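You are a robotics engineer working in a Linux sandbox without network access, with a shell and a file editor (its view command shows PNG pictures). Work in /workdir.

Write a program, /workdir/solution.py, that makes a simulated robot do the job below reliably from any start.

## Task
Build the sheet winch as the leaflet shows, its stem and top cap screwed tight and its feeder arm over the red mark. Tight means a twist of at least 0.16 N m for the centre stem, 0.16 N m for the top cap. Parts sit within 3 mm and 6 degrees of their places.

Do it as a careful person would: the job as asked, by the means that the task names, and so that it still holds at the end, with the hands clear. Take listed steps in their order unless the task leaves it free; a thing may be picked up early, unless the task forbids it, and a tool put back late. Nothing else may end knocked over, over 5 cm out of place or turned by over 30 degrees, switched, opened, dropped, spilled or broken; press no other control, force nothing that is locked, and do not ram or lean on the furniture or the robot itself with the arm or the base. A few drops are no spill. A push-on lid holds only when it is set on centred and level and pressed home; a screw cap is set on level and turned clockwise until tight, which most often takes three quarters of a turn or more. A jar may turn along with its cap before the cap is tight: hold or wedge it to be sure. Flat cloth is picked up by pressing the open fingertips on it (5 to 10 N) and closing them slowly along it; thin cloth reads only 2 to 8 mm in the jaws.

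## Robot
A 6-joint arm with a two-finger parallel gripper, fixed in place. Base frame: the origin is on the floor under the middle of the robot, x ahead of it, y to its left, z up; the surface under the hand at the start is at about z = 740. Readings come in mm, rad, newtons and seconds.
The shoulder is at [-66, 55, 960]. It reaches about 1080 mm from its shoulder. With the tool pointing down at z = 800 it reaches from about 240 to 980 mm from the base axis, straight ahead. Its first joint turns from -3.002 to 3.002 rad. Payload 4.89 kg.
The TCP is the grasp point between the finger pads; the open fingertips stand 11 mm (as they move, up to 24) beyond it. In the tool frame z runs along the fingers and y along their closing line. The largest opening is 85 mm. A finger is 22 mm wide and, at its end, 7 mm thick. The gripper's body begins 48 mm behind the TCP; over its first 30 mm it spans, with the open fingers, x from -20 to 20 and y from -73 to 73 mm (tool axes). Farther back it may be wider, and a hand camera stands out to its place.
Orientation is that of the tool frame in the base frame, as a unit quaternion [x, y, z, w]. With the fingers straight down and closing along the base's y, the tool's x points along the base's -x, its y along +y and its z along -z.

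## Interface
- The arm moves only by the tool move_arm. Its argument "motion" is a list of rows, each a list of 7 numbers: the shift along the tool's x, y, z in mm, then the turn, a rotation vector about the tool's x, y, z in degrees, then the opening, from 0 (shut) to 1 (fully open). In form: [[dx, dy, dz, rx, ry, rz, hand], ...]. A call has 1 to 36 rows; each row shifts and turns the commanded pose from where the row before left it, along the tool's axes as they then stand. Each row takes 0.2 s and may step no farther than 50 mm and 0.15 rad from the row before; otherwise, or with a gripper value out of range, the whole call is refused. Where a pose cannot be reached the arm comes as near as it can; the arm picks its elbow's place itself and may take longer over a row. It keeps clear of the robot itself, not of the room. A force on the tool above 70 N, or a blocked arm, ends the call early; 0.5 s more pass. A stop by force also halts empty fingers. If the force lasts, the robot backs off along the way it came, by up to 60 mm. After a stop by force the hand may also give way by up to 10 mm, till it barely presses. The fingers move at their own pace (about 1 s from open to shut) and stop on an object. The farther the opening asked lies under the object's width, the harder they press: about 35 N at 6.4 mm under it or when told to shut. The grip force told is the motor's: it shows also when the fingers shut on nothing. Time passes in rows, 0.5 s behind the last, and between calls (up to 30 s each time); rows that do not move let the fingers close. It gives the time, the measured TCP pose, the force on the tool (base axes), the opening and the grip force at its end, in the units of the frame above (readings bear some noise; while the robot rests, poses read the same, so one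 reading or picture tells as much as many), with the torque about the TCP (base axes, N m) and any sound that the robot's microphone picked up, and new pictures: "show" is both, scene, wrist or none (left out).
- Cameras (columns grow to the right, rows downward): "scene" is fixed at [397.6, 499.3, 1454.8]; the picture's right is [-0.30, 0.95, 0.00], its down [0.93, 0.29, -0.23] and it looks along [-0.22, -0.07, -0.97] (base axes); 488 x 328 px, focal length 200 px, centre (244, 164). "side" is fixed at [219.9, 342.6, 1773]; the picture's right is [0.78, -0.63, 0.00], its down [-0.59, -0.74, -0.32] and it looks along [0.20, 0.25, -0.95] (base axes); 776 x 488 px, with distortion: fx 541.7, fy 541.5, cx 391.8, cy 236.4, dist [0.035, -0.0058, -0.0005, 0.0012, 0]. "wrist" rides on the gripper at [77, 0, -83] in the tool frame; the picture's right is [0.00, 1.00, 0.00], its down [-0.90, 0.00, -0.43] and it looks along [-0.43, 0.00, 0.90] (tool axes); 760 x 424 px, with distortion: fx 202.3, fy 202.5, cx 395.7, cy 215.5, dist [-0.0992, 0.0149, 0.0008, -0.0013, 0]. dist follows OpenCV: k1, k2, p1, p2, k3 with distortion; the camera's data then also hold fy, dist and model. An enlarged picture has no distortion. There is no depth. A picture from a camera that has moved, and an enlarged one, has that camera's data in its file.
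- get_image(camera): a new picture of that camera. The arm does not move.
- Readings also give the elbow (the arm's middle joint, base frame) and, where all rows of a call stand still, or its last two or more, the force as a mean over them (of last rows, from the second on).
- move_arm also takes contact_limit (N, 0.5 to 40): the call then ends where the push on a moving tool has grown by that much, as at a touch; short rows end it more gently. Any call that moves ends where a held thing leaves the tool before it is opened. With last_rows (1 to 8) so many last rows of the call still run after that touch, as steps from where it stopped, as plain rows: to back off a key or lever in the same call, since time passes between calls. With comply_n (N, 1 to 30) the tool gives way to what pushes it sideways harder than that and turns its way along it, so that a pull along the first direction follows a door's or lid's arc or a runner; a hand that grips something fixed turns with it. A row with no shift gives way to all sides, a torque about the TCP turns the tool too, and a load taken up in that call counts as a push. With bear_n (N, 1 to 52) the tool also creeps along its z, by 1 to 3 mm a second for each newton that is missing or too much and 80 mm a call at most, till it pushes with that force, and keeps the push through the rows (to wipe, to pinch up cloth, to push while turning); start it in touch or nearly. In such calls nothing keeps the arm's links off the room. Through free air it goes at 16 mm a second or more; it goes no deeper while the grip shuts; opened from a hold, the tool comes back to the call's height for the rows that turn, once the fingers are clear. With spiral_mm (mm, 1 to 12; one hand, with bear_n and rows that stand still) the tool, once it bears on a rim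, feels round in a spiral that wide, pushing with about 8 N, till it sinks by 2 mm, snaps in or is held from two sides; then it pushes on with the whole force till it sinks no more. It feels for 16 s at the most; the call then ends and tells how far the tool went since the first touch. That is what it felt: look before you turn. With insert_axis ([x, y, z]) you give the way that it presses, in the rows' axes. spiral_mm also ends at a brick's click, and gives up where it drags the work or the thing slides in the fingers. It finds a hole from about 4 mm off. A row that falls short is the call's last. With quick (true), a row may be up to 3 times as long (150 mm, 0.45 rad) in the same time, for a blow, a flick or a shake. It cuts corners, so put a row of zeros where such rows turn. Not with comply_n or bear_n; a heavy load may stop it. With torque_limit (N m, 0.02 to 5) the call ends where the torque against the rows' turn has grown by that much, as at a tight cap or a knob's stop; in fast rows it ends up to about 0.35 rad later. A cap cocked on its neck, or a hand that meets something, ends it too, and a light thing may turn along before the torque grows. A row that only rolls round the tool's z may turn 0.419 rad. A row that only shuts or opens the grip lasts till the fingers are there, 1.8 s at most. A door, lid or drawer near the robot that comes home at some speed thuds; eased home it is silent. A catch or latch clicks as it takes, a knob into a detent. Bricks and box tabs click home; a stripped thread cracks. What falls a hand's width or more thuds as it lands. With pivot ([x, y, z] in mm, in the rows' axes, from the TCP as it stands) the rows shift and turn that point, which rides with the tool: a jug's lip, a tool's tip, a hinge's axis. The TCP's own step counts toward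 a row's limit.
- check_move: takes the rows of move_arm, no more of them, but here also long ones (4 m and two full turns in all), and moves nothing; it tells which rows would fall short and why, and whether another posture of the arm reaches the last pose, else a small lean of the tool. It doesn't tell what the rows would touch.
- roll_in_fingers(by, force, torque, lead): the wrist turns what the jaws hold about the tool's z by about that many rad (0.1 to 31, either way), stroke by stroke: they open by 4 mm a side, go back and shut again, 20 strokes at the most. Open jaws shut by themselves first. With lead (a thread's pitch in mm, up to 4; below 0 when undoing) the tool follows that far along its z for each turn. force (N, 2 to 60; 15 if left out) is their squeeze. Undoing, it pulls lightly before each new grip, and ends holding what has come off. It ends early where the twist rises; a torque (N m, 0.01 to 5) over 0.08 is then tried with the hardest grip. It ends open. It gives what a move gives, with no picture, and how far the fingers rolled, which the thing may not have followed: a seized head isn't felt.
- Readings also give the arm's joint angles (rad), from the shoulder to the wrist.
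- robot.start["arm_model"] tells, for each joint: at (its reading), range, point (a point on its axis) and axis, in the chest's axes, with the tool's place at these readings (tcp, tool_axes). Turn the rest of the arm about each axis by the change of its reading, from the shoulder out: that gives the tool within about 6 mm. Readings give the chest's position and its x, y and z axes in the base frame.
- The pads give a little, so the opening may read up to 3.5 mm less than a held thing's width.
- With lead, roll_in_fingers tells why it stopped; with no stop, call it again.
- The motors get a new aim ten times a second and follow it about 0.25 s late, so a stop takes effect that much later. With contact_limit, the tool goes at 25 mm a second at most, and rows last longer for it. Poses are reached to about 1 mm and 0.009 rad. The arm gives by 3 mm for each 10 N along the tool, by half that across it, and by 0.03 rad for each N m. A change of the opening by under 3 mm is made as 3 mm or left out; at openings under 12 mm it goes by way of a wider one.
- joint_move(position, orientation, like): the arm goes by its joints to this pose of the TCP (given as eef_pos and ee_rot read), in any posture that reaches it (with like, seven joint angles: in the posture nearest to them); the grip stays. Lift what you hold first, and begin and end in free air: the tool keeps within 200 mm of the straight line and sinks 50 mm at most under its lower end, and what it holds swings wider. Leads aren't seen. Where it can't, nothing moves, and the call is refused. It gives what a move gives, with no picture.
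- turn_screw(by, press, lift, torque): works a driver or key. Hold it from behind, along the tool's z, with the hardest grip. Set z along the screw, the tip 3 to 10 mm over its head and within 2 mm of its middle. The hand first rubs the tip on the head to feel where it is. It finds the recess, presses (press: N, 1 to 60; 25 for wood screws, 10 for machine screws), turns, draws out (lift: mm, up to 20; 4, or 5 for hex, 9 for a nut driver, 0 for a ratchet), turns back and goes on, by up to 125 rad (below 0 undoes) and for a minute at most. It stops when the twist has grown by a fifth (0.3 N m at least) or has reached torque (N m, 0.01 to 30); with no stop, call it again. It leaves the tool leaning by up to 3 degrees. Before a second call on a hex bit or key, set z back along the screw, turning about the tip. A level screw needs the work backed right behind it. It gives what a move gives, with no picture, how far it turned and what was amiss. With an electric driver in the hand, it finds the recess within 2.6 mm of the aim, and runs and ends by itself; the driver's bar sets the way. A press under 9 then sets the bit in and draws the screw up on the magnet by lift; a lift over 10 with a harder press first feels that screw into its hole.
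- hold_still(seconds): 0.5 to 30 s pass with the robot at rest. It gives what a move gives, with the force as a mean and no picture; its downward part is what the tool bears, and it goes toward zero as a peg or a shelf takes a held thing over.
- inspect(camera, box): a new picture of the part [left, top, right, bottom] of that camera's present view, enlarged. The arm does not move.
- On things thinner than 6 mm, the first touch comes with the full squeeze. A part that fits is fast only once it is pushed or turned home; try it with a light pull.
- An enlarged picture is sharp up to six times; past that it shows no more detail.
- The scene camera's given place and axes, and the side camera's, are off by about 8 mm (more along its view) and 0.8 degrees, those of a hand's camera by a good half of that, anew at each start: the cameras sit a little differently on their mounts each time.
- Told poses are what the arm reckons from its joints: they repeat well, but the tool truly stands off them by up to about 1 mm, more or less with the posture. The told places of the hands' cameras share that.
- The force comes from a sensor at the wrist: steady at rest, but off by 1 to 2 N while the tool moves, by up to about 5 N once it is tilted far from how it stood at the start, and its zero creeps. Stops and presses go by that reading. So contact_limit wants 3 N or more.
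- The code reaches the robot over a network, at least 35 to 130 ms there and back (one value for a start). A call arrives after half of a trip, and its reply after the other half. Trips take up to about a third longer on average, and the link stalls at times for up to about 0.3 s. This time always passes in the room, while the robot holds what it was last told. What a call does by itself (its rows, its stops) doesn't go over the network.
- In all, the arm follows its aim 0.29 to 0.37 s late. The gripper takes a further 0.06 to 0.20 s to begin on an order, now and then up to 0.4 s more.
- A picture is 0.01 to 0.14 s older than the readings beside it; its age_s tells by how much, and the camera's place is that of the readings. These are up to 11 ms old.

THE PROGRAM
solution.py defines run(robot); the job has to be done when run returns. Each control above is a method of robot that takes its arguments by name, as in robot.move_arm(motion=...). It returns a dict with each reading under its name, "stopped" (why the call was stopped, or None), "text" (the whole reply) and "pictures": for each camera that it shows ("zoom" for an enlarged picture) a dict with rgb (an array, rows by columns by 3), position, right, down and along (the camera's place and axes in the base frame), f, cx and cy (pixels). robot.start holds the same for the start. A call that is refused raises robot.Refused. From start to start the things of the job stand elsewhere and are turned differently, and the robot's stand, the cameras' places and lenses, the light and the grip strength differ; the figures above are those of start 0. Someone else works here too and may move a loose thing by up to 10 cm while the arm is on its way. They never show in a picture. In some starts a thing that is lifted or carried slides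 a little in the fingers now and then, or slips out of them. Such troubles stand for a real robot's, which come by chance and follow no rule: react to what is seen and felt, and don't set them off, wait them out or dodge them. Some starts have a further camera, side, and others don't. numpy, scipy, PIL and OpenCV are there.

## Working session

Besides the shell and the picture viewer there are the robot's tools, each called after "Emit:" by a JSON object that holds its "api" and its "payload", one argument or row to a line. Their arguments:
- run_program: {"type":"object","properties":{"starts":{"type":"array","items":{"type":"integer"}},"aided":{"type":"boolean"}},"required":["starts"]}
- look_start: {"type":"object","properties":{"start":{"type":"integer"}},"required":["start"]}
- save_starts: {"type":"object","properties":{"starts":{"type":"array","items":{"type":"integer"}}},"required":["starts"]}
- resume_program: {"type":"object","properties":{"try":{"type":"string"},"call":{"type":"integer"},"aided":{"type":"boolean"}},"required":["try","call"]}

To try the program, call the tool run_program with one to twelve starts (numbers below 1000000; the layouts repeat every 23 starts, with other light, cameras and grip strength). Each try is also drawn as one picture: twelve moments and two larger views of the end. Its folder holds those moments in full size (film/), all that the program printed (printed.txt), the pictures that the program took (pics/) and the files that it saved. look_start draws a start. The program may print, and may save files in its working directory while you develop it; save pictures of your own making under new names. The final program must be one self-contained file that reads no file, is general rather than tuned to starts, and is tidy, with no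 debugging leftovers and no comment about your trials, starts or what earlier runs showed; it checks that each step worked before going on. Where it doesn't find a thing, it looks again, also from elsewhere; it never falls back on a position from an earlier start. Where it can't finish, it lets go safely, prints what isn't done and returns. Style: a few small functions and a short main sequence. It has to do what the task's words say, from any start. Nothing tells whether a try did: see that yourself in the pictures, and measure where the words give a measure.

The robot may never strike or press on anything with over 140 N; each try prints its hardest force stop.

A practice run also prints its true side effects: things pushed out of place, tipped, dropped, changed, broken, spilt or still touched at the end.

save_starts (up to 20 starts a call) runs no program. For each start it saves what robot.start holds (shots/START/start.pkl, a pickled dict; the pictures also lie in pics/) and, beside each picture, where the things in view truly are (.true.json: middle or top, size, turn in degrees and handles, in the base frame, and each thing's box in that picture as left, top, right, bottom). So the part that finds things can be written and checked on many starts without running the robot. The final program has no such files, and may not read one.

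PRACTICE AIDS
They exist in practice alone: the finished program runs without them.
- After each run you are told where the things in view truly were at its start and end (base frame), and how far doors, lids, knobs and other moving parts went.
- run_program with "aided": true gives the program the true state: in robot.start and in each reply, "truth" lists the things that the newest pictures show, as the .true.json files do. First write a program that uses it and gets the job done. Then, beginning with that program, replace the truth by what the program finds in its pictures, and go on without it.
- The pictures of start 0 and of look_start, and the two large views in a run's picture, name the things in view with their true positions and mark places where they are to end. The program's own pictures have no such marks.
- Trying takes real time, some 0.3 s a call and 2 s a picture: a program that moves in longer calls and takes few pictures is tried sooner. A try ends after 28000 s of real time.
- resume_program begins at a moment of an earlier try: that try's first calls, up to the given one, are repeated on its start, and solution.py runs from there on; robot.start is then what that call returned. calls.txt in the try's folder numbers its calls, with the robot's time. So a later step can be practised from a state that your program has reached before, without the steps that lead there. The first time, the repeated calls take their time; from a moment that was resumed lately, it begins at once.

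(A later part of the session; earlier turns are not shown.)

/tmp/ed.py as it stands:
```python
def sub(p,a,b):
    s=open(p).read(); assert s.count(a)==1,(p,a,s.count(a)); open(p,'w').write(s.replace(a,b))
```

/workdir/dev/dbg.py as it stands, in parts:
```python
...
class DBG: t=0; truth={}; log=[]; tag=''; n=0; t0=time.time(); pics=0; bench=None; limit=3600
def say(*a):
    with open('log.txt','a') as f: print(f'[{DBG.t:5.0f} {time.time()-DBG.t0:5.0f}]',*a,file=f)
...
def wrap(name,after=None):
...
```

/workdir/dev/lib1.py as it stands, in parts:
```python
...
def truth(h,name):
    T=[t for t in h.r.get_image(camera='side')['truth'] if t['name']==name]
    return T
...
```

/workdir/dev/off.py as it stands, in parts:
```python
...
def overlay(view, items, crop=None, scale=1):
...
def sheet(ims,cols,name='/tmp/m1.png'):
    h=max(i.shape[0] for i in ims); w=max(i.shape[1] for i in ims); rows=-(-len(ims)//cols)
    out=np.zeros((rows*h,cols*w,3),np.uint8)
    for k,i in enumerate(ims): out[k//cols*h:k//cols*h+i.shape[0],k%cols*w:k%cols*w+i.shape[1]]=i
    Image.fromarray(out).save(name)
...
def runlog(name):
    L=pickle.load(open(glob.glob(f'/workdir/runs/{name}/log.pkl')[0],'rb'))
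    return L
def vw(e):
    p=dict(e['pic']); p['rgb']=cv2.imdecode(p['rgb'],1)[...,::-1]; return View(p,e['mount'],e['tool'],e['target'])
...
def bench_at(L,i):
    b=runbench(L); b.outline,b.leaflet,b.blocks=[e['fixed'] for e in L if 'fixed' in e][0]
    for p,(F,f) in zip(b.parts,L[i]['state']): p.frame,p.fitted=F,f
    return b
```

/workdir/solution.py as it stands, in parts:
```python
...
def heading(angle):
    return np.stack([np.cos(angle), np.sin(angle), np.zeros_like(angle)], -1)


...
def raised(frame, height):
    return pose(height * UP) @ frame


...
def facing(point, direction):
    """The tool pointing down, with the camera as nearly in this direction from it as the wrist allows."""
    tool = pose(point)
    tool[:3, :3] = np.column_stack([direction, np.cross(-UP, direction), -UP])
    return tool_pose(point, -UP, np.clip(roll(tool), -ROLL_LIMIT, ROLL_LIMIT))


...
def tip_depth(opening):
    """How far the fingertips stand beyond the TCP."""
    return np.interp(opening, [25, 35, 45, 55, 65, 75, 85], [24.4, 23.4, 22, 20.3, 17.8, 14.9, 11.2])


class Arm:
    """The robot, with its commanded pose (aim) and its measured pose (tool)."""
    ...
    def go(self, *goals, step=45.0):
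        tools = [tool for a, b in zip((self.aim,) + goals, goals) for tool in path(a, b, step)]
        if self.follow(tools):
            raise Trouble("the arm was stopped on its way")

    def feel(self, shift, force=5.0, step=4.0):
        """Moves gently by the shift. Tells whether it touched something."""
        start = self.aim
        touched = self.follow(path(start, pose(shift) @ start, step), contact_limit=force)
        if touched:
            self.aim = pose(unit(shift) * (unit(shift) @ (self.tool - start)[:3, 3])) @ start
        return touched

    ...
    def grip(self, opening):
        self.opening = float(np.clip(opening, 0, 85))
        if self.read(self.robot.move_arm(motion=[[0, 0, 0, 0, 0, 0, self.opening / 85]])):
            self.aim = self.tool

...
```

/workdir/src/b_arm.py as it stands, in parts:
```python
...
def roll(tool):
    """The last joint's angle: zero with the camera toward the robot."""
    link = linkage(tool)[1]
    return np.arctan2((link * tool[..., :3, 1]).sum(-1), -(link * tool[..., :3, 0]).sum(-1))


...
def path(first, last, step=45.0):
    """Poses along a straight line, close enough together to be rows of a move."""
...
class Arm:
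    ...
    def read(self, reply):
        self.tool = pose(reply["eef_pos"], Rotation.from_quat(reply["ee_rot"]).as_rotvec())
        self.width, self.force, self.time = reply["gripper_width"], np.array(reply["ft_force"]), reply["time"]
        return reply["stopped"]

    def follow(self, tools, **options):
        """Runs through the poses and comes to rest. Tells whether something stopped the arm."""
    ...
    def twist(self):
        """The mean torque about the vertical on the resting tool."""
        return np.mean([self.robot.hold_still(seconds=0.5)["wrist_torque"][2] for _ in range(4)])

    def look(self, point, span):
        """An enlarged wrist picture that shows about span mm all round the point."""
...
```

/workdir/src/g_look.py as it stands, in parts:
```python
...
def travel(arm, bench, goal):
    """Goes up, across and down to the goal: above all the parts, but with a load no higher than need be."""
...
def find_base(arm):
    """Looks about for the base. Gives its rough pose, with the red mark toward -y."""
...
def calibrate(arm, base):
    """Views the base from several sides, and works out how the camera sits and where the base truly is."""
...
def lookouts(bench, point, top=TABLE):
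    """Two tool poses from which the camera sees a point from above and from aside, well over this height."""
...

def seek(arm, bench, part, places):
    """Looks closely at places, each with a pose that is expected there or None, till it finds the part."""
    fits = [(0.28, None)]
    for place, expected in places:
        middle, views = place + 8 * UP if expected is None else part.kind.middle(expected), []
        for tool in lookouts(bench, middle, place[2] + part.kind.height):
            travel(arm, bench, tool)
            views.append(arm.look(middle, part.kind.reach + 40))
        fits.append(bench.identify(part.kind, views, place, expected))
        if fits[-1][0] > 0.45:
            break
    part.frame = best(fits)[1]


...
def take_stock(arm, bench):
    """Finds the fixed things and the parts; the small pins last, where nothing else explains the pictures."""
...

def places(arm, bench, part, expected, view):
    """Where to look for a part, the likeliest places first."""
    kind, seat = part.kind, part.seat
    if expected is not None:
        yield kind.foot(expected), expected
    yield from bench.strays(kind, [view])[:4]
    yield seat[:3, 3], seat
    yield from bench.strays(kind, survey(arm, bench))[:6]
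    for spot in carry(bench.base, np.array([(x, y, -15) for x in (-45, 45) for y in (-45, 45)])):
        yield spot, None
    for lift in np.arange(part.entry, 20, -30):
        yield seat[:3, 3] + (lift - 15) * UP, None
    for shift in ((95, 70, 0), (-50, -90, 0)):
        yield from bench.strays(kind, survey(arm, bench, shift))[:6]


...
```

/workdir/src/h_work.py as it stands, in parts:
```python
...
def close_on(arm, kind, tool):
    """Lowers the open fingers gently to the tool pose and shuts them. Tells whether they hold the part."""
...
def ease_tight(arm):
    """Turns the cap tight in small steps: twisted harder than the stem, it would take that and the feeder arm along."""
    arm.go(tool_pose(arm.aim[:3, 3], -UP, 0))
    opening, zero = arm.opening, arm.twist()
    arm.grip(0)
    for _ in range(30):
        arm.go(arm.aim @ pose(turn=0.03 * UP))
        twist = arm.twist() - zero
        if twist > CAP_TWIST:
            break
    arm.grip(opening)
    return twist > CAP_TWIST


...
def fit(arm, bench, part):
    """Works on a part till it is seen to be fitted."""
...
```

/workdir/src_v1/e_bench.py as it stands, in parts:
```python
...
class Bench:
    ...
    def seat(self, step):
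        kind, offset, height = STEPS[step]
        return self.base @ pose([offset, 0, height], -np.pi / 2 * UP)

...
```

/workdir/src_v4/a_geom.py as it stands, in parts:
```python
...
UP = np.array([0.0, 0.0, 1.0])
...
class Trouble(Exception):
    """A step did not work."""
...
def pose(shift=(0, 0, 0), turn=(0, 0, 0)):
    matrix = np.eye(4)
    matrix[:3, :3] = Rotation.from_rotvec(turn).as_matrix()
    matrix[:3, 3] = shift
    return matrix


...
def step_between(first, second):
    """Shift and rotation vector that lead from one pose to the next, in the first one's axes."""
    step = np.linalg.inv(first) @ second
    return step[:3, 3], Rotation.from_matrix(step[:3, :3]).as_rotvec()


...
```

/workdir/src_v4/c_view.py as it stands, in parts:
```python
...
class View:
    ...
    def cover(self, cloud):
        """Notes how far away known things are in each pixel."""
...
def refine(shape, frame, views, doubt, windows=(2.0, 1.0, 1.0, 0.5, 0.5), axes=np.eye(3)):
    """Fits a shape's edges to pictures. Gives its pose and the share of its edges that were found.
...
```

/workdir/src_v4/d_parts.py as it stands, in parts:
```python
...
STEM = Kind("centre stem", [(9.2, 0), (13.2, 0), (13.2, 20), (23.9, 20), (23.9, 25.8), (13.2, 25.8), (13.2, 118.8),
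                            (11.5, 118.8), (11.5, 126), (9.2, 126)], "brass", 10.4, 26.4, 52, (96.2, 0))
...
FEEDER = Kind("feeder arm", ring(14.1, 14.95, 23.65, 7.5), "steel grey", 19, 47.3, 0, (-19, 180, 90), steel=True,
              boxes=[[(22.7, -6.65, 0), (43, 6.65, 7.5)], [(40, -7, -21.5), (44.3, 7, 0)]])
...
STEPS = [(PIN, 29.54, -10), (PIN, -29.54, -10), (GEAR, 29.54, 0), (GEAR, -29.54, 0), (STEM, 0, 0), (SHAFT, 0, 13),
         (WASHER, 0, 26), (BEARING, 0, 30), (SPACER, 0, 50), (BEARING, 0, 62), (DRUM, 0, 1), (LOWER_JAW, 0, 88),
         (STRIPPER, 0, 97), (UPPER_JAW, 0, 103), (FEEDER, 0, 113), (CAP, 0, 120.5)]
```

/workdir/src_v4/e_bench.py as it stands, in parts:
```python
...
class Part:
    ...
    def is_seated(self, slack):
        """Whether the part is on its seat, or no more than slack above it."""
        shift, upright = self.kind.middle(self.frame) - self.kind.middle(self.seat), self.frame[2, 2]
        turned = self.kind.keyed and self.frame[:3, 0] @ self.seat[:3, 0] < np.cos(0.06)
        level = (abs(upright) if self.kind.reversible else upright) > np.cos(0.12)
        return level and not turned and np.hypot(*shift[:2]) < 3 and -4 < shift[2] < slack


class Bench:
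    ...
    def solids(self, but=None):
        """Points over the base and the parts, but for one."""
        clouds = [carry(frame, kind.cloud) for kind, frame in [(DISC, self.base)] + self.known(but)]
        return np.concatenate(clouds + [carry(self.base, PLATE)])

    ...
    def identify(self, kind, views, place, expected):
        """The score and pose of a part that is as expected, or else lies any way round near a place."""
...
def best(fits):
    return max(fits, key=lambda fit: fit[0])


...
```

```bash
cd /workdir; cat > dev/t40.py <<'EOF'
exec(open('dev/off.py').read())
ims=[]
for n in (23,24,25,26,27,29,30,31,32,33,34):
    L=runlog(f'023_start{n}'); i=len(L)-1; b=bench_at(L,i)
    for p in b.parts: p.frame=p.seat
    f=b.parts[14]; views=[vw(e) for e in L[-2:]]
    ty=[t['yaw'] for t in L[-1]['truth'] if t['name']=='feeder arm']
    sy=np.degrees(np.arctan2(f.seat[1,0],f.seat[0,0]))
    for v in views: v.cover(b.solids(but=f))
    out=[]
    for d in range(-20,21,4):
        F,s=refine(FEEDER,f.seat@pose(turn=np.radians(d)*UP),views,[0.3,0.3,0.5,0,0,0.1])
        out.append((round(s,2),round(float(np.degrees(np.arctan2(F[1,0],F[0,0]))-sy),1)))
    print(n,ty,round(sy+90,1),max(out),out[::2])
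    if n<27:
        for v in views: ims.append(overlay(v,[(FEEDER,f.seat)],(f.seat[:3,3],60,330)))
sheet(ims,4)
EOF
OMP_NUM_THREADS=1 python dev/t40.py 2>&1 | sed 's/np.float64//g'
```

```text
23 [-45.0] -45.1 ((0.37), -0.1) [((0.15), -19.3), ((0.11), -10.8), ((0.22), -1.4), ((0.24), 1.5), ((0.12), 12.2), ((0.16), 20.1)]
24 [-45.0] -45.0 ((0.37), -0.3) [((0.15), -19.9), ((0.11), -11.3), ((0.25), -1.8), ((0.23), 1.3), ((0.09), 13.5), ((0.14), 20.1)]
25 [-47.0] -45.0 ((0.41), -2.1) [((0.16), -21.1), ((0.13), -9.9), ((0.41), -2.1), ((0.26), -0.2), ((0.12), 16.0), ((0.14), 19.5)]
26 [-45.0] -45.0 ((0.42), 0.1) [((0.16), -19.6), ((0.11), -11.9), ((0.26), -0.9), ((0.26), 1.8), ((0.13), 11.5), ((0.15), 20.1)]
27 [-46.0] -45.1 ((0.45), -0.8) [((0.13), -20.3), ((0.14), -12.4), ((0.2), -2.0), ((0.24), 0.9), ((0.12), 10.6), ((0.12), 20.3)]
29 [-46.0] -45.0 ((0.34), -0.9) [((0.16), -20.6), ((0.15), -12.0), ((0.33), -2.0), ((0.32), 0.4), ((0.13), 12.4), ((0.17), 19.4)]
30 [-45.0] -45.0 ((0.43), -0.3) [((0.16), -21.1), ((0.11), -11.6), ((0.29), -2.3), ((0.3), 0.9), ((0.1), 13.3), ((0.13), 19.9)]
31 [-46.0] -45.0 ((0.4), -1.1) [((0.2), -21.1), ((0.12), -12.7), ((0.29), -2.6), ((0.2), 1.4), ((0.11), 11.9), ((0.14), 20.1)]
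32 [-92.0] -89.9 ((0.46), 358.7) [((0.18), 339.0), ((0.14), 348.9), ((0.28), 357.6), ((0.21), 1.3), ((0.12), 11.8), ((0.22), 19.9)]
33 [-45.0] -45.0 ((0.42), 0.0) [((0.14), -19.5), ((0.11), -9.2), ((0.29), -0.3), ((0.24), 1.6), ((0.11), 11.7), ((0.15), 20.0)]
34 [-46.0] -45.0 ((0.32), 0.3) [((0.18), -20.9), ((0.17), -11.5), ((0.28), -2.9), ((0.32), 0.3), ((0.12), 13.0), ((0.13), 20.4)]
```

```bash
cd /workdir; cat > dev/e20.py <<'EOF'

def yaws(robot):
    o = robot.get_image(camera='side') if 'side' in robot.cams else robot.get_image(camera='scene')
    L = {t['name']: t for t in o.get('truth') or []}
    o = robot.get_image(camera='scene'); L.update({t['name']: t for t in o.get('truth') or []})
    return {k[:6]:L[k]['yaw'] for k in ('centre stem', 'feeder arm', 'top cap') if k in L}
def run(robot):
    st=dict(robot.start); st['pictures']=robot.get_image(camera='wrist')['pictures']; robot.start=st; robot.cams=[]
    arm=Arm(robot); p=arm.aim[:3,3].copy(); arm.opening=66
    arm.go(raised(arm.aim,60)); print(yaws(robot))
    d=heading(np.radians(-135-8))
    T=facing([p[0],p[1],875+1+tip_depth(47.3)],d)
    arm.go(raised(T,60)); print('touch',arm.feel(-60*UP),arm.tool[:3,3])
    z=arm.twist(); arm.grip(47.3-3); print('w',arm.width)
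    for k in range(5):
        arm.go(arm.aim@pose(turn=-0.028*UP)); print(k,round(arm.twist()-z,3),arm.force,yaws(robot))
    arm.grip(66); arm.go(raised(arm.aim,60)); print(yaws(robot))
EOF
cat src/[a-y]_*.py dev/e20.py > solution.py
```

```text
(no output)
```

Emit:
{"api": "resume_program", "payload": {
  "try": "024_start19",
  "call": 551,
  "aided": true
}}

```text
start 19: the program ran to its end; ended at 1238 s after 50 calls; force stops 0; side effects: none; picture: runs/032_start19/film.png
truly, at the start (base frame, mm): gear pin middle [433.0, 459.0, 754.0], turned 52.0 degrees; winch gear middle [22.0, 899.0, 747.0], turned 48.0 degrees; gear pin middle [462.0, 560.0, 754.0], turned 19.0 degrees; winch gear middle [303.0, 855.0, 747.0], turned 44.0 degrees; main shaft middle [205.0, 762.0, 807.0], turned -40.0 degrees; drum washer middle [175.0, 596.0, 756.0], turned -38.0 degrees; roller bearing middle [391.0, 646.0, 750.0], turned -63.0 degrees; roller bearing middle [2.0, 807.0, 750.0], turned -78.0 degrees; bearing spacer middle [10.0, 554.0, 746.0], turned 26.0 degrees; ribbed drum middle [668.0, 355.0, 795.0], turned 55.0 degrees; lower jaw middle [235.0, 311.0, 744.0], turned 113.0 degrees; stripper ring middle [448.0, 391.0, 743.0], turned -22.0 degrees; upper jaw middle [398.0, 170.0, 745.0], turned 154.0 degrees; feeder arm middle [569.0, 274.0, 744.0], turned 49.0 degrees; centre stem middle [150.0, 685.0, 760.0], turned 114.0 degrees; top cap middle [476.0, 623.0, 749.0], turned 130.0 degrees
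truly, at the end (base frame, mm): main shaft middle [304.0, 530.0, 837.0], turned -56.0 degrees; ribbed drum middle [304.0, 530.0, 818.0], turned 76.0 degrees; lower jaw middle [304.0, 529.0, 854.0], turned 117.0 degrees; upper jaw middle [305.0, 530.0, 869.0], turned -170.0 degrees; feeder arm middle [297.0, 523.0, 867.0], turned -45.0 degrees; top cap middle [304.0, 530.0, 892.0], turned 130.0 degrees; washer rest middle [175.0, 596.0, 747.0], turned -38.0 degrees; pin stand middle [242.0, 731.0, 749.0], turned -40.0 degrees; arm rest middle [527.0, 442.0, 752.0], turned -45.0 degrees; winch leaflet middle [554.0, 804.0, 873.0], turned -47.0 degrees; stem peg middle [141.0, 863.0, 756.0], turned -45.0 degrees
{'feeder': -53.0, 'top ca': 130.0}
touch False [304.5 530.9 897.4]
w 48.1
0 0.005 [-0.5 -0.3 -0.2] {'feeder': -51.0, 'top ca': 130.0}
1 0.002 [-0.3 -0.4 -0.1] {'feeder': -50.0, 'top ca': 130.0}
2 0.012 [-0.2 -0.4  0.1] {'feeder': -48.0, 'top ca': 130.0}
3 -0.005 [-0.3 -0.1  0.4] {'feeder': -46.0, 'top ca': 130.0}
4 -0.005 [-0.2  0.2  0.2] {'feeder': -45.0, 'top ca': 130.0}
{'feeder': -45.0, 'top ca': 130.0}
```

```bash
cd /workdir; python - <<'EOF'
import sys; sys.path.insert(0,'/tmp')
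from ed import sub
sub('src/g_look.py','''def seek(arm, bench, part, places):
    """Looks closely at places, each with a pose that is expected there or None, till it finds the part."""
    fits = [(0.28, None)]
    for place, expected in places:
        middle, views = place + 8 * UP if expected is None else part.kind.middle(expected), []
        for tool in lookouts(bench, middle, place[2] + part.kind.height):
            travel(arm, bench, tool)
            views.append(arm.look(middle, part.kind.reach + 40))
        fits.append(bench.identify(part.kind, views, place, expected))
''','''def close_ups(arm, bench, point, top, span):
    views = []
    for tool in lookouts(bench, point, top):
        travel(arm, bench, tool)
        views.append(arm.look(point, span))
    return views


def seek(arm, bench, part, places):
    """Looks closely at places, each with a pose that is expected there or None, till it finds the part."""
    kind, fits = part.kind, [(0.28, None)]
    for place, expected in places:
        middle = place + 8 * UP if expected is None else kind.middle(expected)
        views = close_ups(arm, bench, middle, place[2] + kind.height, kind.reach + 40)
        fits.append(bench.identify(kind, views, place, expected))
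''')
sub('src/g_look.py','''def places(arm, bench, part, expected, view):''','''def explore(arm):
    """Finds out what is where on the bench."""
    for _ in range(3):
        try:
            bench = calibrate(arm, find_base(arm))
            take_stock(arm, bench)
            return bench
        except (Trouble, arm.robot.Refused) as trouble:
            print(f"Trying again: {trouble}.")
    raise Trouble("the bench could not be surveyed")


def places(arm, bench, part, expected, view):''')
open('src/g_look.py','a').write('''def swing_of(arm, bench, part):
    """By how much a fitted part is turned on its seat, going by what the parts above leave in view."""
    views = close_ups(arm, bench, part.seat[:3, 3], bench.solids()[:, 2].max(), part.kind.reach + 20)
    for view in views:
        view.cover(bench.solids(but=part))
    fits = [refine(part.kind, part.seat @ pose(turn=angle * UP), views, [0.3, 0.3, 0.5, 0, 0, 0.1])
            for angle in np.linspace(-0.6, 0.6, 25)]
    swings = [(share, step_between(part.seat, frame)[1][2]) for frame, share in fits]
    return best((share + 0.05 * (abs(swing) < ASKEW), swing) for share, swing in swings)[1]


''')
sub('src/d_parts.py','np.cos(0.06)','np.cos(ASKEW)') if 'np.cos(0.06)' in open('src/d_parts.py').read() else sub('src/e_bench.py','np.cos(0.06)','np.cos(ASKEW)')
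sub('src/h_work.py','''        arm.go(arm.aim @ pose(turn=0.03 * UP))
''','''        arm.follow([arm.aim @ pose(turn=0.03 * UP)])
''')
sub('src/h_work.py','''def run(robot):
    arm, done = Arm(robot), 0
    try:
        bench = calibrate(arm, find_base(arm))
        take_stock(arm, bench)
        for part in bench.parts:
            fit(arm, bench, part)
            done += 1
        print("The winch is built.")
    except (Trouble, robot.Refused) as trouble:
        print(f"Stopped: {trouble}. Not fitted: {', '.join(kind.name for kind, *_ in STEPS[done:])}.")
''','''def aim_feeder(arm, bench):
    """Checks that the feeder arm is still over the red mark, and turns it back by its ring if it is not."""
    part = next(part for part in bench.parts if part.kind is FEEDER)
    for _ in range(4):
        swing = swing_of(arm, bench, part)
        if abs(swing) < ASKEW:
            return
        grip = part.seat @ pose((1 + tip_depth(FEEDER.width)) * UP, swing * UP)
        tool = min((facing(grip[:3, 3], sign * grip[:3, 0]) for sign in (1, -1)), key=lambda each: abs(roll(each)))
        arm.opening = FEEDER.width + 14
        travel(arm, bench, raised(tool, 45))
        if close_on(arm, FEEDER, tool):
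            arm.follow(path(arm.aim, arm.aim @ pose(turn=swing * UP)))
        arm.grip(FEEDER.width + 14)
    raise Trouble("the feeder arm is not over the red mark")


def run(robot):
    arm, due = Arm(robot), [f"fit the {kind.name}" for kind, *_ in STEPS] + ["aim the feeder arm"]
    try:
        bench = explore(arm)
        for part in bench.parts:
            fit(arm, bench, part)
            due.pop(0)
        aim_feeder(arm, bench)
        print("The winch is built.")
    except (Trouble, robot.Refused) as trouble:
        print(f"Stopped: {trouble}. Not done: {', '.join(due)}.")
''')
EOF
grep -n "ASKEW\|what is on the bench" src/*.py; tail -c 300 src/g_look.py | cat -A | tail -6; grep -n -B4 "^def swing_of" src/g_look.py
```

```text
src/e_bench.py:1:# ---------------------------------------------------------------- what is on the bench
src/e_bench.py:17:        turned = self.kind.keyed and self.frame[:3, 0] @ self.seat[:3, 0] < np.cos(ASKEW)
src/g_look.py:196:    return best((share + 0.05 * (abs(swing) < ASKEW), swing) for share, swing in swings)[1]
src/h_work.py:205:        if abs(swing) < ASKEW:
t.seat @ pose(turn=angle * UP), views, [0.3, 0.3, 0.5, 0, 0, 0.1])$
            for angle in np.linspace(-0.6, 0.6, 25)]$
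    swings = [(share, step_between(part.seat, frame)[1][2]) for frame, share in fits]$
    return best((share + 0.05 * (abs(swing) < ASKEW), swing) for share, swing in swings)[1]$
$
$
184-        raise Trouble(f"the {part.kind.name} was not found")
185-    seek_missing(arm, bench, [view])
186-
187-
188:def swing_of(arm, bench, part):
```

```bash
cd /workdir; python - <<'EOF'
import sys; sys.path.insert(0,'/tmp')
from ed import sub
sub('src/e_bench.py','''what is on the bench

''','''what is on the bench

ASKEW = 0.06


''')
EOF
cat >> dev/dbg.py <<'EOF'
def tyaw(): return {t['name'][:6]:t['yaw'] for t in DBG.truth.get('last',[]) if t['name'] in ('centre stem','feeder arm','top cap')}
wrap('swing_of',lambda r,*a:say('  feeder swing',round(float(np.degrees(r)),1),tyaw()))
_tw=Arm.twist
def _t(self): r=_tw(self); DBG.tw.append(round(float(r),3)); return r
DBG.tw=[]; Arm.twist=_t
wrap('ease_tight',lambda r,*a:(say('  eased',r,DBG.tw),DBG.tw.clear()))
EOF
cat > dev/e21.py <<'EOF'
# ---- a loose stem on some starts, so that the feeder has to be turned back
_run3=run
def run(robot):
    global CAP_TWIST
    if abs(robot.start['eef_pos'][0]-46)<2 or abs(robot.start['eef_pos'][0]-237.8)<2 or abs(robot.start['eef_pos'][0]-488.5)<2:
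        ROLLING[STEM]=(20,(0.12,)*4); CAP_TWIST=0.27
    _run3(robot)
EOF
sh dev/mk.sh dev/e21.py; awk 'length>120' src/*.py
```

```text
1606 solution.py
```

Emit:
{"api": "run_program", "payload": {
  "starts": [18,1,9,13,19,21,28,32],
  "aided": true
}}

```text
start 18: the program ran to its end; ended at 1273 s after 637 calls; force stops 0; side effects: none; picture: runs/033_start18/film.png
truly, at the start (base frame, mm): gear pin middle [318.0, 502.0, 754.0], turned 19.0 degrees; winch gear middle [429.0, 478.0, 747.0], turned 46.0 degrees; gear pin middle [241.0, 557.0, 754.0], turned -108.0 degrees; winch gear middle [329.0, 942.0, 747.0], turned 141.0 degrees; main shaft middle [272.0, 813.0, 807.0], turned -43.0 degrees; drum washer middle [251.0, 729.0, 756.0], turned -37.0 degrees; roller bearing middle [78.0, 737.0, 750.0], turned 153.0 degrees; roller bearing middle [137.0, 694.0, 750.0], turned -103.0 degrees; bearing spacer middle [181.0, 606.0, 746.0], turned 37.0 degrees; ribbed drum middle [832.0, 518.0, 795.0], turned -175.0 degrees; lower jaw middle [499.0, 361.0, 744.0], turned -165.0 degrees; stripper ring middle [623.0, 196.0, 743.0], turned 123.0 degrees; upper jaw middle [569.0, 289.0, 745.0], turned 43.0 degrees; feeder arm middle [499.0, 731.0, 744.0], turned -150.0 degrees; centre stem middle [10.0, 791.0, 760.0], turned -171.0 degrees; top cap middle [388.0, 379.0, 749.0], turned 28.0 degrees
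truly, at the end (base frame, mm): gear pin middle [396.0, 580.0, 766.0], turned 99.0 degrees; winch gear middle [355.0, 622.0, 769.0], turned 119.0 degrees; gear pin middle [354.0, 622.0, 766.0], turned -33.0 degrees; winch gear middle [396.0, 580.0, 769.0], turned 173.0 degrees; main shaft middle [375.0, 601.0, 837.0], turned -59.0 degrees; drum washer middle [375.0, 601.0, 790.0], turned -59.0 degrees; roller bearing middle [375.0, 601.0, 834.0], turned 110.0 degrees; roller bearing middle [374.0, 601.0, 802.0], turned -127.0 degrees; bearing spacer middle [374.0, 601.0, 818.0], turned 14.0 degrees; ribbed drum middle [375.0, 601.0, 818.0], turned -156.0 degrees; lower jaw middle [374.0, 601.0, 854.0], turned -147.0 degrees; stripper ring middle [375.0, 601.0, 861.0], turned 146.0 degrees; upper jaw middle [374.0, 601.0, 869.0], turned 63.0 degrees; feeder arm middle [367.0, 594.0, 867.0], turned -45.0 degrees; centre stem middle [375.0, 601.0, 825.0], turned -179.0 degrees; top cap middle [375.0, 601.0, 892.0], turned 38.0 degrees
The winch is built.
end 16

start 1: the program ran to its end; ended at 1364 s after 736 calls; force stops 0; side effects: none; picture: runs/033_start1/film.png
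truly, at the start (base frame, mm): gear pin middle [432.0, 598.0, 754.0], turned 60.0 degrees; winch gear middle [309.0, 403.0, 747.0], turned 104.0 degrees; gear pin middle [309.0, 605.0, 754.0], turned -97.0 degrees; winch gear middle [370.0, 441.0, 747.0], turned 71.0 degrees; main shaft middle [347.0, 770.0, 807.0], turned -69.0 degrees; drum washer middle [341.0, 545.0, 756.0], turned -37.0 degrees; roller bearing middle [250.0, 699.0, 750.0], turned -46.0 degrees; roller bearing middle [265.0, 578.0, 750.0], turned -56.0 degrees; bearing spacer middle [198.0, 554.0, 746.0], turned 49.0 degrees; ribbed drum middle [908.0, 442.0, 795.0], turned -15.0 degrees; lower jaw middle [658.0, 303.0, 744.0], turned -153.0 degrees; stripper ring middle [587.0, 210.0, 743.0], turned 91.0 degrees; upper jaw middle [474.0, 283.0, 745.0], turned -75.0 degrees; feeder arm middle [597.0, 560.0, 744.0], turned 7.0 degrees; centre stem middle [353.0, 917.0, 760.0], turned -37.0 degrees; top cap middle [431.0, 366.0, 749.0], turned 49.0 degrees
truly, at the end (base frame, mm): gear pin middle [460.0, 516.0, 766.0], turned -30.0 degrees; winch gear middle [460.0, 517.0, 769.0], turned 43.0 degrees; gear pin middle [502.0, 474.0, 766.0], turned 158.0 degrees; winch gear middle [503.0, 474.0, 769.0], turned 11.0 degrees; main shaft middle [481.0, 495.0, 837.0], turned -85.0 degrees; drum washer middle [481.0, 494.0, 790.0], turned -67.0 degrees; roller bearing middle [481.0, 495.0, 834.0], turned -97.0 degrees; roller bearing middle [480.0, 495.0, 802.0], turned -99.0 degrees; bearing spacer middle [480.0, 495.0, 818.0], turned -39.0 degrees; ribbed drum middle [481.0, 495.0, 818.0], turned -15.0 degrees; lower jaw middle [480.0, 495.0, 854.0], turned -141.0 degrees; stripper ring middle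 [481.0, 495.0, 861.0], turned 104.0 degrees; upper jaw middle [480.0, 495.0, 869.0], turned -78.0 degrees; feeder arm middle [474.0, 488.0, 867.0], turned -46.0 degrees; centre stem middle [481.0, 495.0, 825.0], turned -18.0 degrees; top cap middle [481.0, 495.0, 892.0], turned 48.0 degrees
The winch is built.
end 16

start 9: the program ran to its end; ended at 1269 s after 663 calls; force stops 0; side effects: none; picture: runs/033_start9/film.png
truly, at the start (base frame, mm): gear pin middle [672.0, 548.0, 754.0], turned 113.0 degrees; winch gear middle [634.0, 401.0, 747.0], turned -109.0 degrees; gear pin middle [741.0, 206.0, 754.0], turned 7.0 degrees; winch gear middle [582.0, 496.0, 747.0], turned -170.0 degrees; main shaft middle [715.0, 367.0, 807.0], turned -82.0 degrees; drum washer middle [535.0, 262.0, 756.0], turned -71.0 degrees; roller bearing middle [750.0, 574.0, 750.0], turned 54.0 degrees; roller bearing middle [616.0, 330.0, 750.0], turned -165.0 degrees; bearing spacer middle [433.0, 59.0, 746.0], turned 118.0 degrees; ribbed drum middle [818.0, -253.0, 795.0], turned 115.0 degrees; lower jaw middle [556.0, -87.0, 744.0], turned 50.0 degrees; stripper ring middle [574.0, -233.0, 743.0], turned -99.0 degrees; upper jaw middle [399.0, -283.0, 745.0], turned -17.0 degrees; feeder arm middle [649.0, 47.0, 748.0], turned 97.0 degrees; centre stem middle [580.0, 421.0, 760.0], turned -69.0 degrees; top cap middle [459.0, -20.0, 749.0], turned 52.0 degrees
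truly, at the end (base frame, mm): gear pin middle [590.0, 140.0, 766.0], turned -7.0 degrees; winch gear middle [590.0, 139.0, 769.0], turned -139.0 degrees; gear pin middle [590.0, 80.0, 766.0], turned 82.0 degrees; winch gear middle [590.0, 80.0, 769.0], turned 100.0 degrees; main shaft middle [590.0, 110.0, 837.0], turned -97.0 degrees; drum washer middle [590.0, 110.0, 790.0], turned -104.0 degrees; roller bearing middle [590.0, 110.0, 802.0], turned 5.0 degrees; roller bearing middle [589.0, 110.0, 834.0], turned 158.0 degrees; bearing spacer middle [590.0, 110.0, 818.0], turned 118.0 degrees; ribbed drum middle [589.0, 110.0, 818.0], turned 126.0 degrees; lower jaw middle [589.0, 110.0, 854.0], turned 61.0 degrees; stripper ring middle [589.0, 110.0, 861.0], turned -87.0 degrees; upper jaw middle [589.0, 110.0, 869.0], turned 26.0 degrees; feeder arm middle [580.0, 109.0, 867.0], turned -89.0 degrees; centre stem middle [590.0, 110.0, 825.0], turned -160.0 degrees; top cap middle [590.0, 110.0, 892.0], turned 62.0 degrees
The winch is built.
end 16

start 13: the program ran to its end; ended at 1243 s after 622 calls; force stops 0; side effects: none; picture: runs/033_start13/film.png
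truly, at the start (base frame, mm): gear pin middle [449.0, 133.0, 754.0], turned 91.0 degrees; winch gear middle [446.0, -127.0, 747.0], turned -3.0 degrees; gear pin middle [710.0, -5.0, 754.0], turned -80.0 degrees; winch gear middle [545.0, 365.0, 747.0], turned -41.0 degrees; main shaft middle [662.0, 181.0, 807.0], turned -81.0 degrees; drum washer middle [580.0, 66.0, 756.0], turned -92.0 degrees; roller bearing middle [899.0, 194.0, 750.0], turned -160.0 degrees; roller bearing middle [800.0, 348.0, 750.0], turned 19.0 degrees; bearing spacer middle [408.0, -51.0, 746.0], turned 84.0 degrees; ribbed drum middle [836.0, -411.0, 795.0], turned -38.0 degrees; lower jaw middle [480.0, -378.0, 744.0], turned 83.0 degrees; stripper ring middle [377.0, -523.0, 743.0], turned -22.0 degrees; upper jaw middle [648.0, -416.0, 745.0], turned -137.0 degrees; feeder arm middle [376.0, -162.0, 744.0], turned -111.0 degrees; centre stem middle [573.0, 283.0, 760.0], turned 114.0 degrees; top cap middle [702.0, -176.0, 749.0], turned -157.0 degrees
truly, at the end (base frame, mm): gear pin middle [590.0, -120.0, 766.0], turned 1.0 degrees; winch gear middle [590.0, -60.0, 769.0], turned -33.0 degrees; gear pin middle [590.0, -60.0, 766.0], turned -156.0 degrees; winch gear middle [590.0, -119.0, 769.0], turned -131.0 degrees; main shaft middle [590.0, -91.0, 837.0], turned -107.0 degrees; drum washer middle [589.0, -90.0, 790.0], turned -108.0 degrees; roller bearing middle [590.0, -90.0, 834.0], turned 168.0 degrees; roller bearing middle [590.0, -90.0, 802.0], turned -28.0 degrees; bearing spacer middle [590.0, -90.0, 818.0], turned 97.0 degrees; ribbed drum middle [590.0, -90.0, 818.0], turned -25.0 degrees; lower jaw middle [589.0, -89.0, 854.0], turned 111.0 degrees; stripper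 ring middle [590.0, -90.0, 861.0], turned 22.0 degrees; upper jaw middle [589.0, -90.0, 869.0], turned -108.0 degrees; feeder arm middle [580.0, -90.0, 867.0], turned -90.0 degrees; centre stem middle [590.0, -90.0, 825.0], turned -75.0 degrees; top cap middle [590.0, -90.0, 892.0], turned -145.0 degrees
The winch is built.
end 16

start 19: the program ran to its end; ended at 1166 s after 542 calls; force stops 0; side effects: none; picture: runs/033_start19/film.png
truly, at the start (base frame, mm): gear pin middle [433.0, 459.0, 754.0], turned 52.0 degrees; winch gear middle [22.0, 899.0, 747.0], turned 48.0 degrees; gear pin middle [462.0, 560.0, 754.0], turned 19.0 degrees; winch gear middle [303.0, 855.0, 747.0], turned 44.0 degrees; main shaft middle [205.0, 762.0, 807.0], turned -40.0 degrees; drum washer middle [175.0, 596.0, 756.0], turned -38.0 degrees; roller bearing middle [391.0, 646.0, 750.0], turned -63.0 degrees; roller bearing middle [2.0, 807.0, 750.0], turned -78.0 degrees; bearing spacer middle [10.0, 554.0, 746.0], turned 26.0 degrees; ribbed drum middle [668.0, 355.0, 795.0], turned 55.0 degrees; lower jaw middle [235.0, 311.0, 744.0], turned 113.0 degrees; stripper ring middle [448.0, 391.0, 743.0], turned -22.0 degrees; upper jaw middle [398.0, 170.0, 745.0], turned 154.0 degrees; feeder arm middle [569.0, 274.0, 744.0], turned 49.0 degrees; centre stem middle [150.0, 685.0, 760.0], turned 114.0 degrees; top cap middle [476.0, 623.0, 749.0], turned 130.0 degrees
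truly, at the end (base frame, mm): gear pin middle [284.0, 551.0, 766.0], turned 141.0 degrees; winch gear middle [325.0, 509.0, 769.0], turned 78.0 degrees; gear pin middle [325.0, 509.0, 766.0], turned 109.0 degrees; winch gear middle [283.0, 551.0, 769.0], turned 88.0 degrees; main shaft middle [304.0, 530.0, 837.0], turned -56.0 degrees; drum washer middle [305.0, 530.0, 790.0], turned -57.0 degrees; roller bearing middle [304.0, 530.0, 834.0], turned -62.0 degrees; roller bearing middle [304.0, 531.0, 802.0], turned -106.0 degrees; bearing spacer middle [304.0, 531.0, 818.0], turned -16.0 degrees; ribbed drum middle [304.0, 530.0, 818.0], turned 84.0 degrees; lower jaw middle [304.0, 530.0, 854.0], turned 126.0 degrees; stripper ring middle [304.0, 530.0, 861.0], turned -8.0 degrees; upper jaw middle [303.0, 530.0, 869.0], turned -161.0 degrees; feeder arm middle [297.0, 524.0, 867.0], turned -45.0 degrees; centre stem middle [304.0, 530.0, 825.0], turned -85.0 degrees; top cap middle [304.0, 530.0, 892.0], turned 155.0 degrees
The winch is built.
end 16

start 21: the program ran to its end; ended at 1104 s after 540 calls; force stops 0; side effects: sheet rest tipped; picture: runs/033_start21/film.png
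truly, at the start (base frame, mm): gear pin middle [218.0, 618.0, 754.0], turned 104.0 degrees; winch gear middle [488.0, 569.0, 747.0], turned -115.0 degrees; gear pin middle [292.0, 764.0, 754.0], turned 83.0 degrees; winch gear middle [116.0, 581.0, 747.0], turned -69.0 degrees; main shaft middle [251.0, 725.0, 807.0], turned -46.0 degrees; drum washer middle [166.0, 450.0, 756.0], turned -21.0 degrees; roller bearing middle [302.0, 572.0, 750.0], turned -136.0 degrees; roller bearing middle [13.0, 563.0, 750.0], turned 105.0 degrees; bearing spacer middle [259.0, 899.0, 746.0], turned -124.0 degrees; ribbed drum middle [798.0, 396.0, 795.0], turned 44.0 degrees; lower jaw middle [326.0, 186.0, 744.0], turned 16.0 degrees; stripper ring middle [656.0, 159.0, 743.0], turned -78.0 degrees; upper jaw middle [262.0, 300.0, 745.0], turned -102.0 degrees; feeder arm middle [561.0, 524.0, 744.0], turned -101.0 degrees; centre stem middle [70.0, 785.0, 760.0], turned -174.0 degrees; top cap middle [567.0, 192.0, 749.0], turned -70.0 degrees
truly, at the end (base frame, mm): gear pin middle [354.0, 481.0, 766.0], turned 0.0 degrees; winch gear middle [395.0, 439.0, 769.0], turned -175.0 degrees; gear pin middle [396.0, 438.0, 767.0], turned 52.0 degrees; winch gear middle [353.0, 481.0, 769.0], turned -162.0 degrees; main shaft middle [375.0, 459.0, 837.0], turned -76.0 degrees; drum washer middle [375.0, 459.0, 790.0], turned -41.0 degrees; roller bearing middle [375.0, 460.0, 802.0], turned -150.0 degrees; roller bearing middle [374.0, 460.0, 834.0], turned 65.0 degrees; bearing spacer middle [375.0, 460.0, 818.0], turned -150.0 degrees; ribbed drum middle [375.0, 459.0, 818.0], turned 72.0 degrees; lower jaw middle [374.0, 460.0, 854.0], turned 45.0 degrees; stripper ring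 middle [374.0, 459.0, 861.0], turned -34.0 degrees; upper jaw middle [375.0, 459.0, 869.0], turned -89.0 degrees; feeder arm middle [368.0, 452.0, 867.0], turned -45.0 degrees; centre stem middle [375.0, 460.0, 825.0], turned 178.0 degrees; top cap middle [375.0, 460.0, 892.0], turned -27.0 degrees
The winch is built.
end 16

start 28: the program ran to its end; ended at 1223 s after 529 calls; force stops 0; side effects: none; picture: runs/033_start28/film.png
truly, at the start (base frame, mm): gear pin middle [455.0, 597.0, 754.0], turned -99.0 degrees; winch gear middle [208.0, 983.0, 747.0], turned 121.0 degrees; gear pin middle [265.0, 777.0, 754.0], turned -93.0 degrees; winch gear middle [5.0, 869.0, 747.0], turned 134.0 degrees; main shaft middle [252.0, 890.0, 807.0], turned -50.0 degrees; drum washer middle [232.0, 703.0, 756.0], turned -42.0 degrees; roller bearing middle [45.0, 790.0, 750.0], turned -41.0 degrees; roller bearing middle [81.0, 515.0, 750.0], turned -52.0 degrees; bearing spacer middle [110.0, 664.0, 746.0], turned 155.0 degrees; ribbed drum middle [629.0, 455.0, 795.0], turned 111.0 degrees; lower jaw middle [398.0, 293.0, 744.0], turned -2.0 degrees; stripper ring middle [538.0, 233.0, 743.0], turned -6.0 degrees; upper jaw middle [263.0, 419.0, 745.0], turned 28.0 degrees; feeder arm middle [518.0, 389.0, 744.0], turned -59.0 degrees; centre stem middle [13.0, 953.0, 760.0], turned -130.0 degrees; top cap middle [436.0, 689.0, 749.0], turned -66.0 degrees
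truly, at the end (base frame, mm): gear pin middle [284.0, 622.0, 766.0], turned -24.0 degrees; winch gear middle [284.0, 622.0, 769.0], turned 60.0 degrees; gear pin middle [325.0, 580.0, 766.0], turned -33.0 degrees; winch gear middle [325.0, 581.0, 769.0], turned 165.0 degrees; main shaft middle [305.0, 601.0, 837.0], turned -64.0 degrees; drum washer middle [304.0, 601.0, 790.0], turned -53.0 degrees; roller bearing middle [304.0, 601.0, 802.0], turned -59.0 degrees; roller bearing middle [304.0, 601.0, 834.0], turned -67.0 degrees; bearing spacer middle [304.0, 601.0, 818.0], turned 140.0 degrees; ribbed drum middle [304.0, 601.0, 818.0], turned 142.0 degrees; lower jaw middle [303.0, 600.0, 854.0], turned 29.0 degrees; stripper ring middle [303.0, 601.0, 861.0], turned 40.0 degrees; upper jaw middle [303.0, 600.0, 869.0], turned 44.0 degrees; feeder arm middle [297.0, 594.0, 867.0], turned -43.0 degrees; centre stem middle [304.0, 601.0, 825.0], turned 143.0 degrees; top cap middle [304.0, 601.0, 892.0], turned -40.0 degrees
The winch is built.
end 16

start 32: the program ran to its end; ended at 2065 s after 967 calls; force stops 0; side effects: sheet shaft is still touched; picture: runs/033_start32/film.png
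truly, at the start (base frame, mm): gear pin middle [672.0, 548.0, 754.0], turned 113.0 degrees; winch gear middle [634.0, 401.0, 747.0], turned -109.0 degrees; gear pin middle [741.0, 206.0, 754.0], turned 7.0 degrees; winch gear middle [582.0, 496.0, 747.0], turned -170.0 degrees; main shaft middle [715.0, 367.0, 807.0], turned -82.0 degrees; drum washer middle [535.0, 262.0, 756.0], turned -71.0 degrees; roller bearing middle [750.0, 574.0, 750.0], turned 54.0 degrees; roller bearing middle [616.0, 330.0, 750.0], turned -165.0 degrees; bearing spacer middle [433.0, 59.0, 746.0], turned 118.0 degrees; ribbed drum middle [818.0, -253.0, 795.0], turned 115.0 degrees; lower jaw middle [556.0, -87.0, 744.0], turned 50.0 degrees; stripper ring middle [574.0, -233.0, 743.0], turned -99.0 degrees; upper jaw middle [399.0, -283.0, 745.0], turned -17.0 degrees; feeder arm middle [649.0, 47.0, 748.0], turned 97.0 degrees; centre stem middle [580.0, 421.0, 760.0], turned -69.0 degrees; top cap middle [459.0, -20.0, 749.0], turned 52.0 degrees
truly, at the end (base frame, mm): gear pin middle [590.0, 140.0, 766.0], turned -6.0 degrees; winch gear middle [590.0, 80.0, 769.0], turned -139.0 degrees; gear pin middle [590.0, 81.0, 766.0], turned -82.0 degrees; winch gear middle [589.0, 140.0, 769.0], turned 101.0 degrees; main shaft middle [589.0, 109.0, 971.0], turned 61.0 degrees; drum washer middle [535.0, 262.0, 756.0], turned -71.0 degrees; roller bearing middle [750.0, 574.0, 750.0], turned 54.0 degrees; roller bearing middle [616.0, 330.0, 750.0], turned -165.0 degrees; bearing spacer middle [433.0, 59.0, 746.0], turned 118.0 degrees; ribbed drum middle [818.0, -253.0, 795.0], turned 115.0 degrees; lower jaw middle [556.0, -87.0, 744.0], turned 50.0 degrees; stripper ring middle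 [574.0, -233.0, 743.0], turned -99.0 degrees; upper jaw middle [399.0, -283.0, 745.0], turned -17.0 degrees; feeder arm middle [649.0, 47.0, 748.0], turned 97.0 degrees; centre stem middle [590.0, 110.0, 825.0], turned -145.0 degrees; top cap middle [459.0, -20.0, 749.0], turned 52.0 degrees
1327, in regard
    view = arm.look(kind.middle(frame), max(kind.radius, kind.height / 2) + 15)
  File "solution.py", line 1523, in _l
    if time.time()-DBG.t0>DBG.limit: raise SystemError('out of time')
                                     ^^^^^^^^^^^^^^^^^^^^^^^^^^^^^^^^
SystemError: out of time

end 5
```

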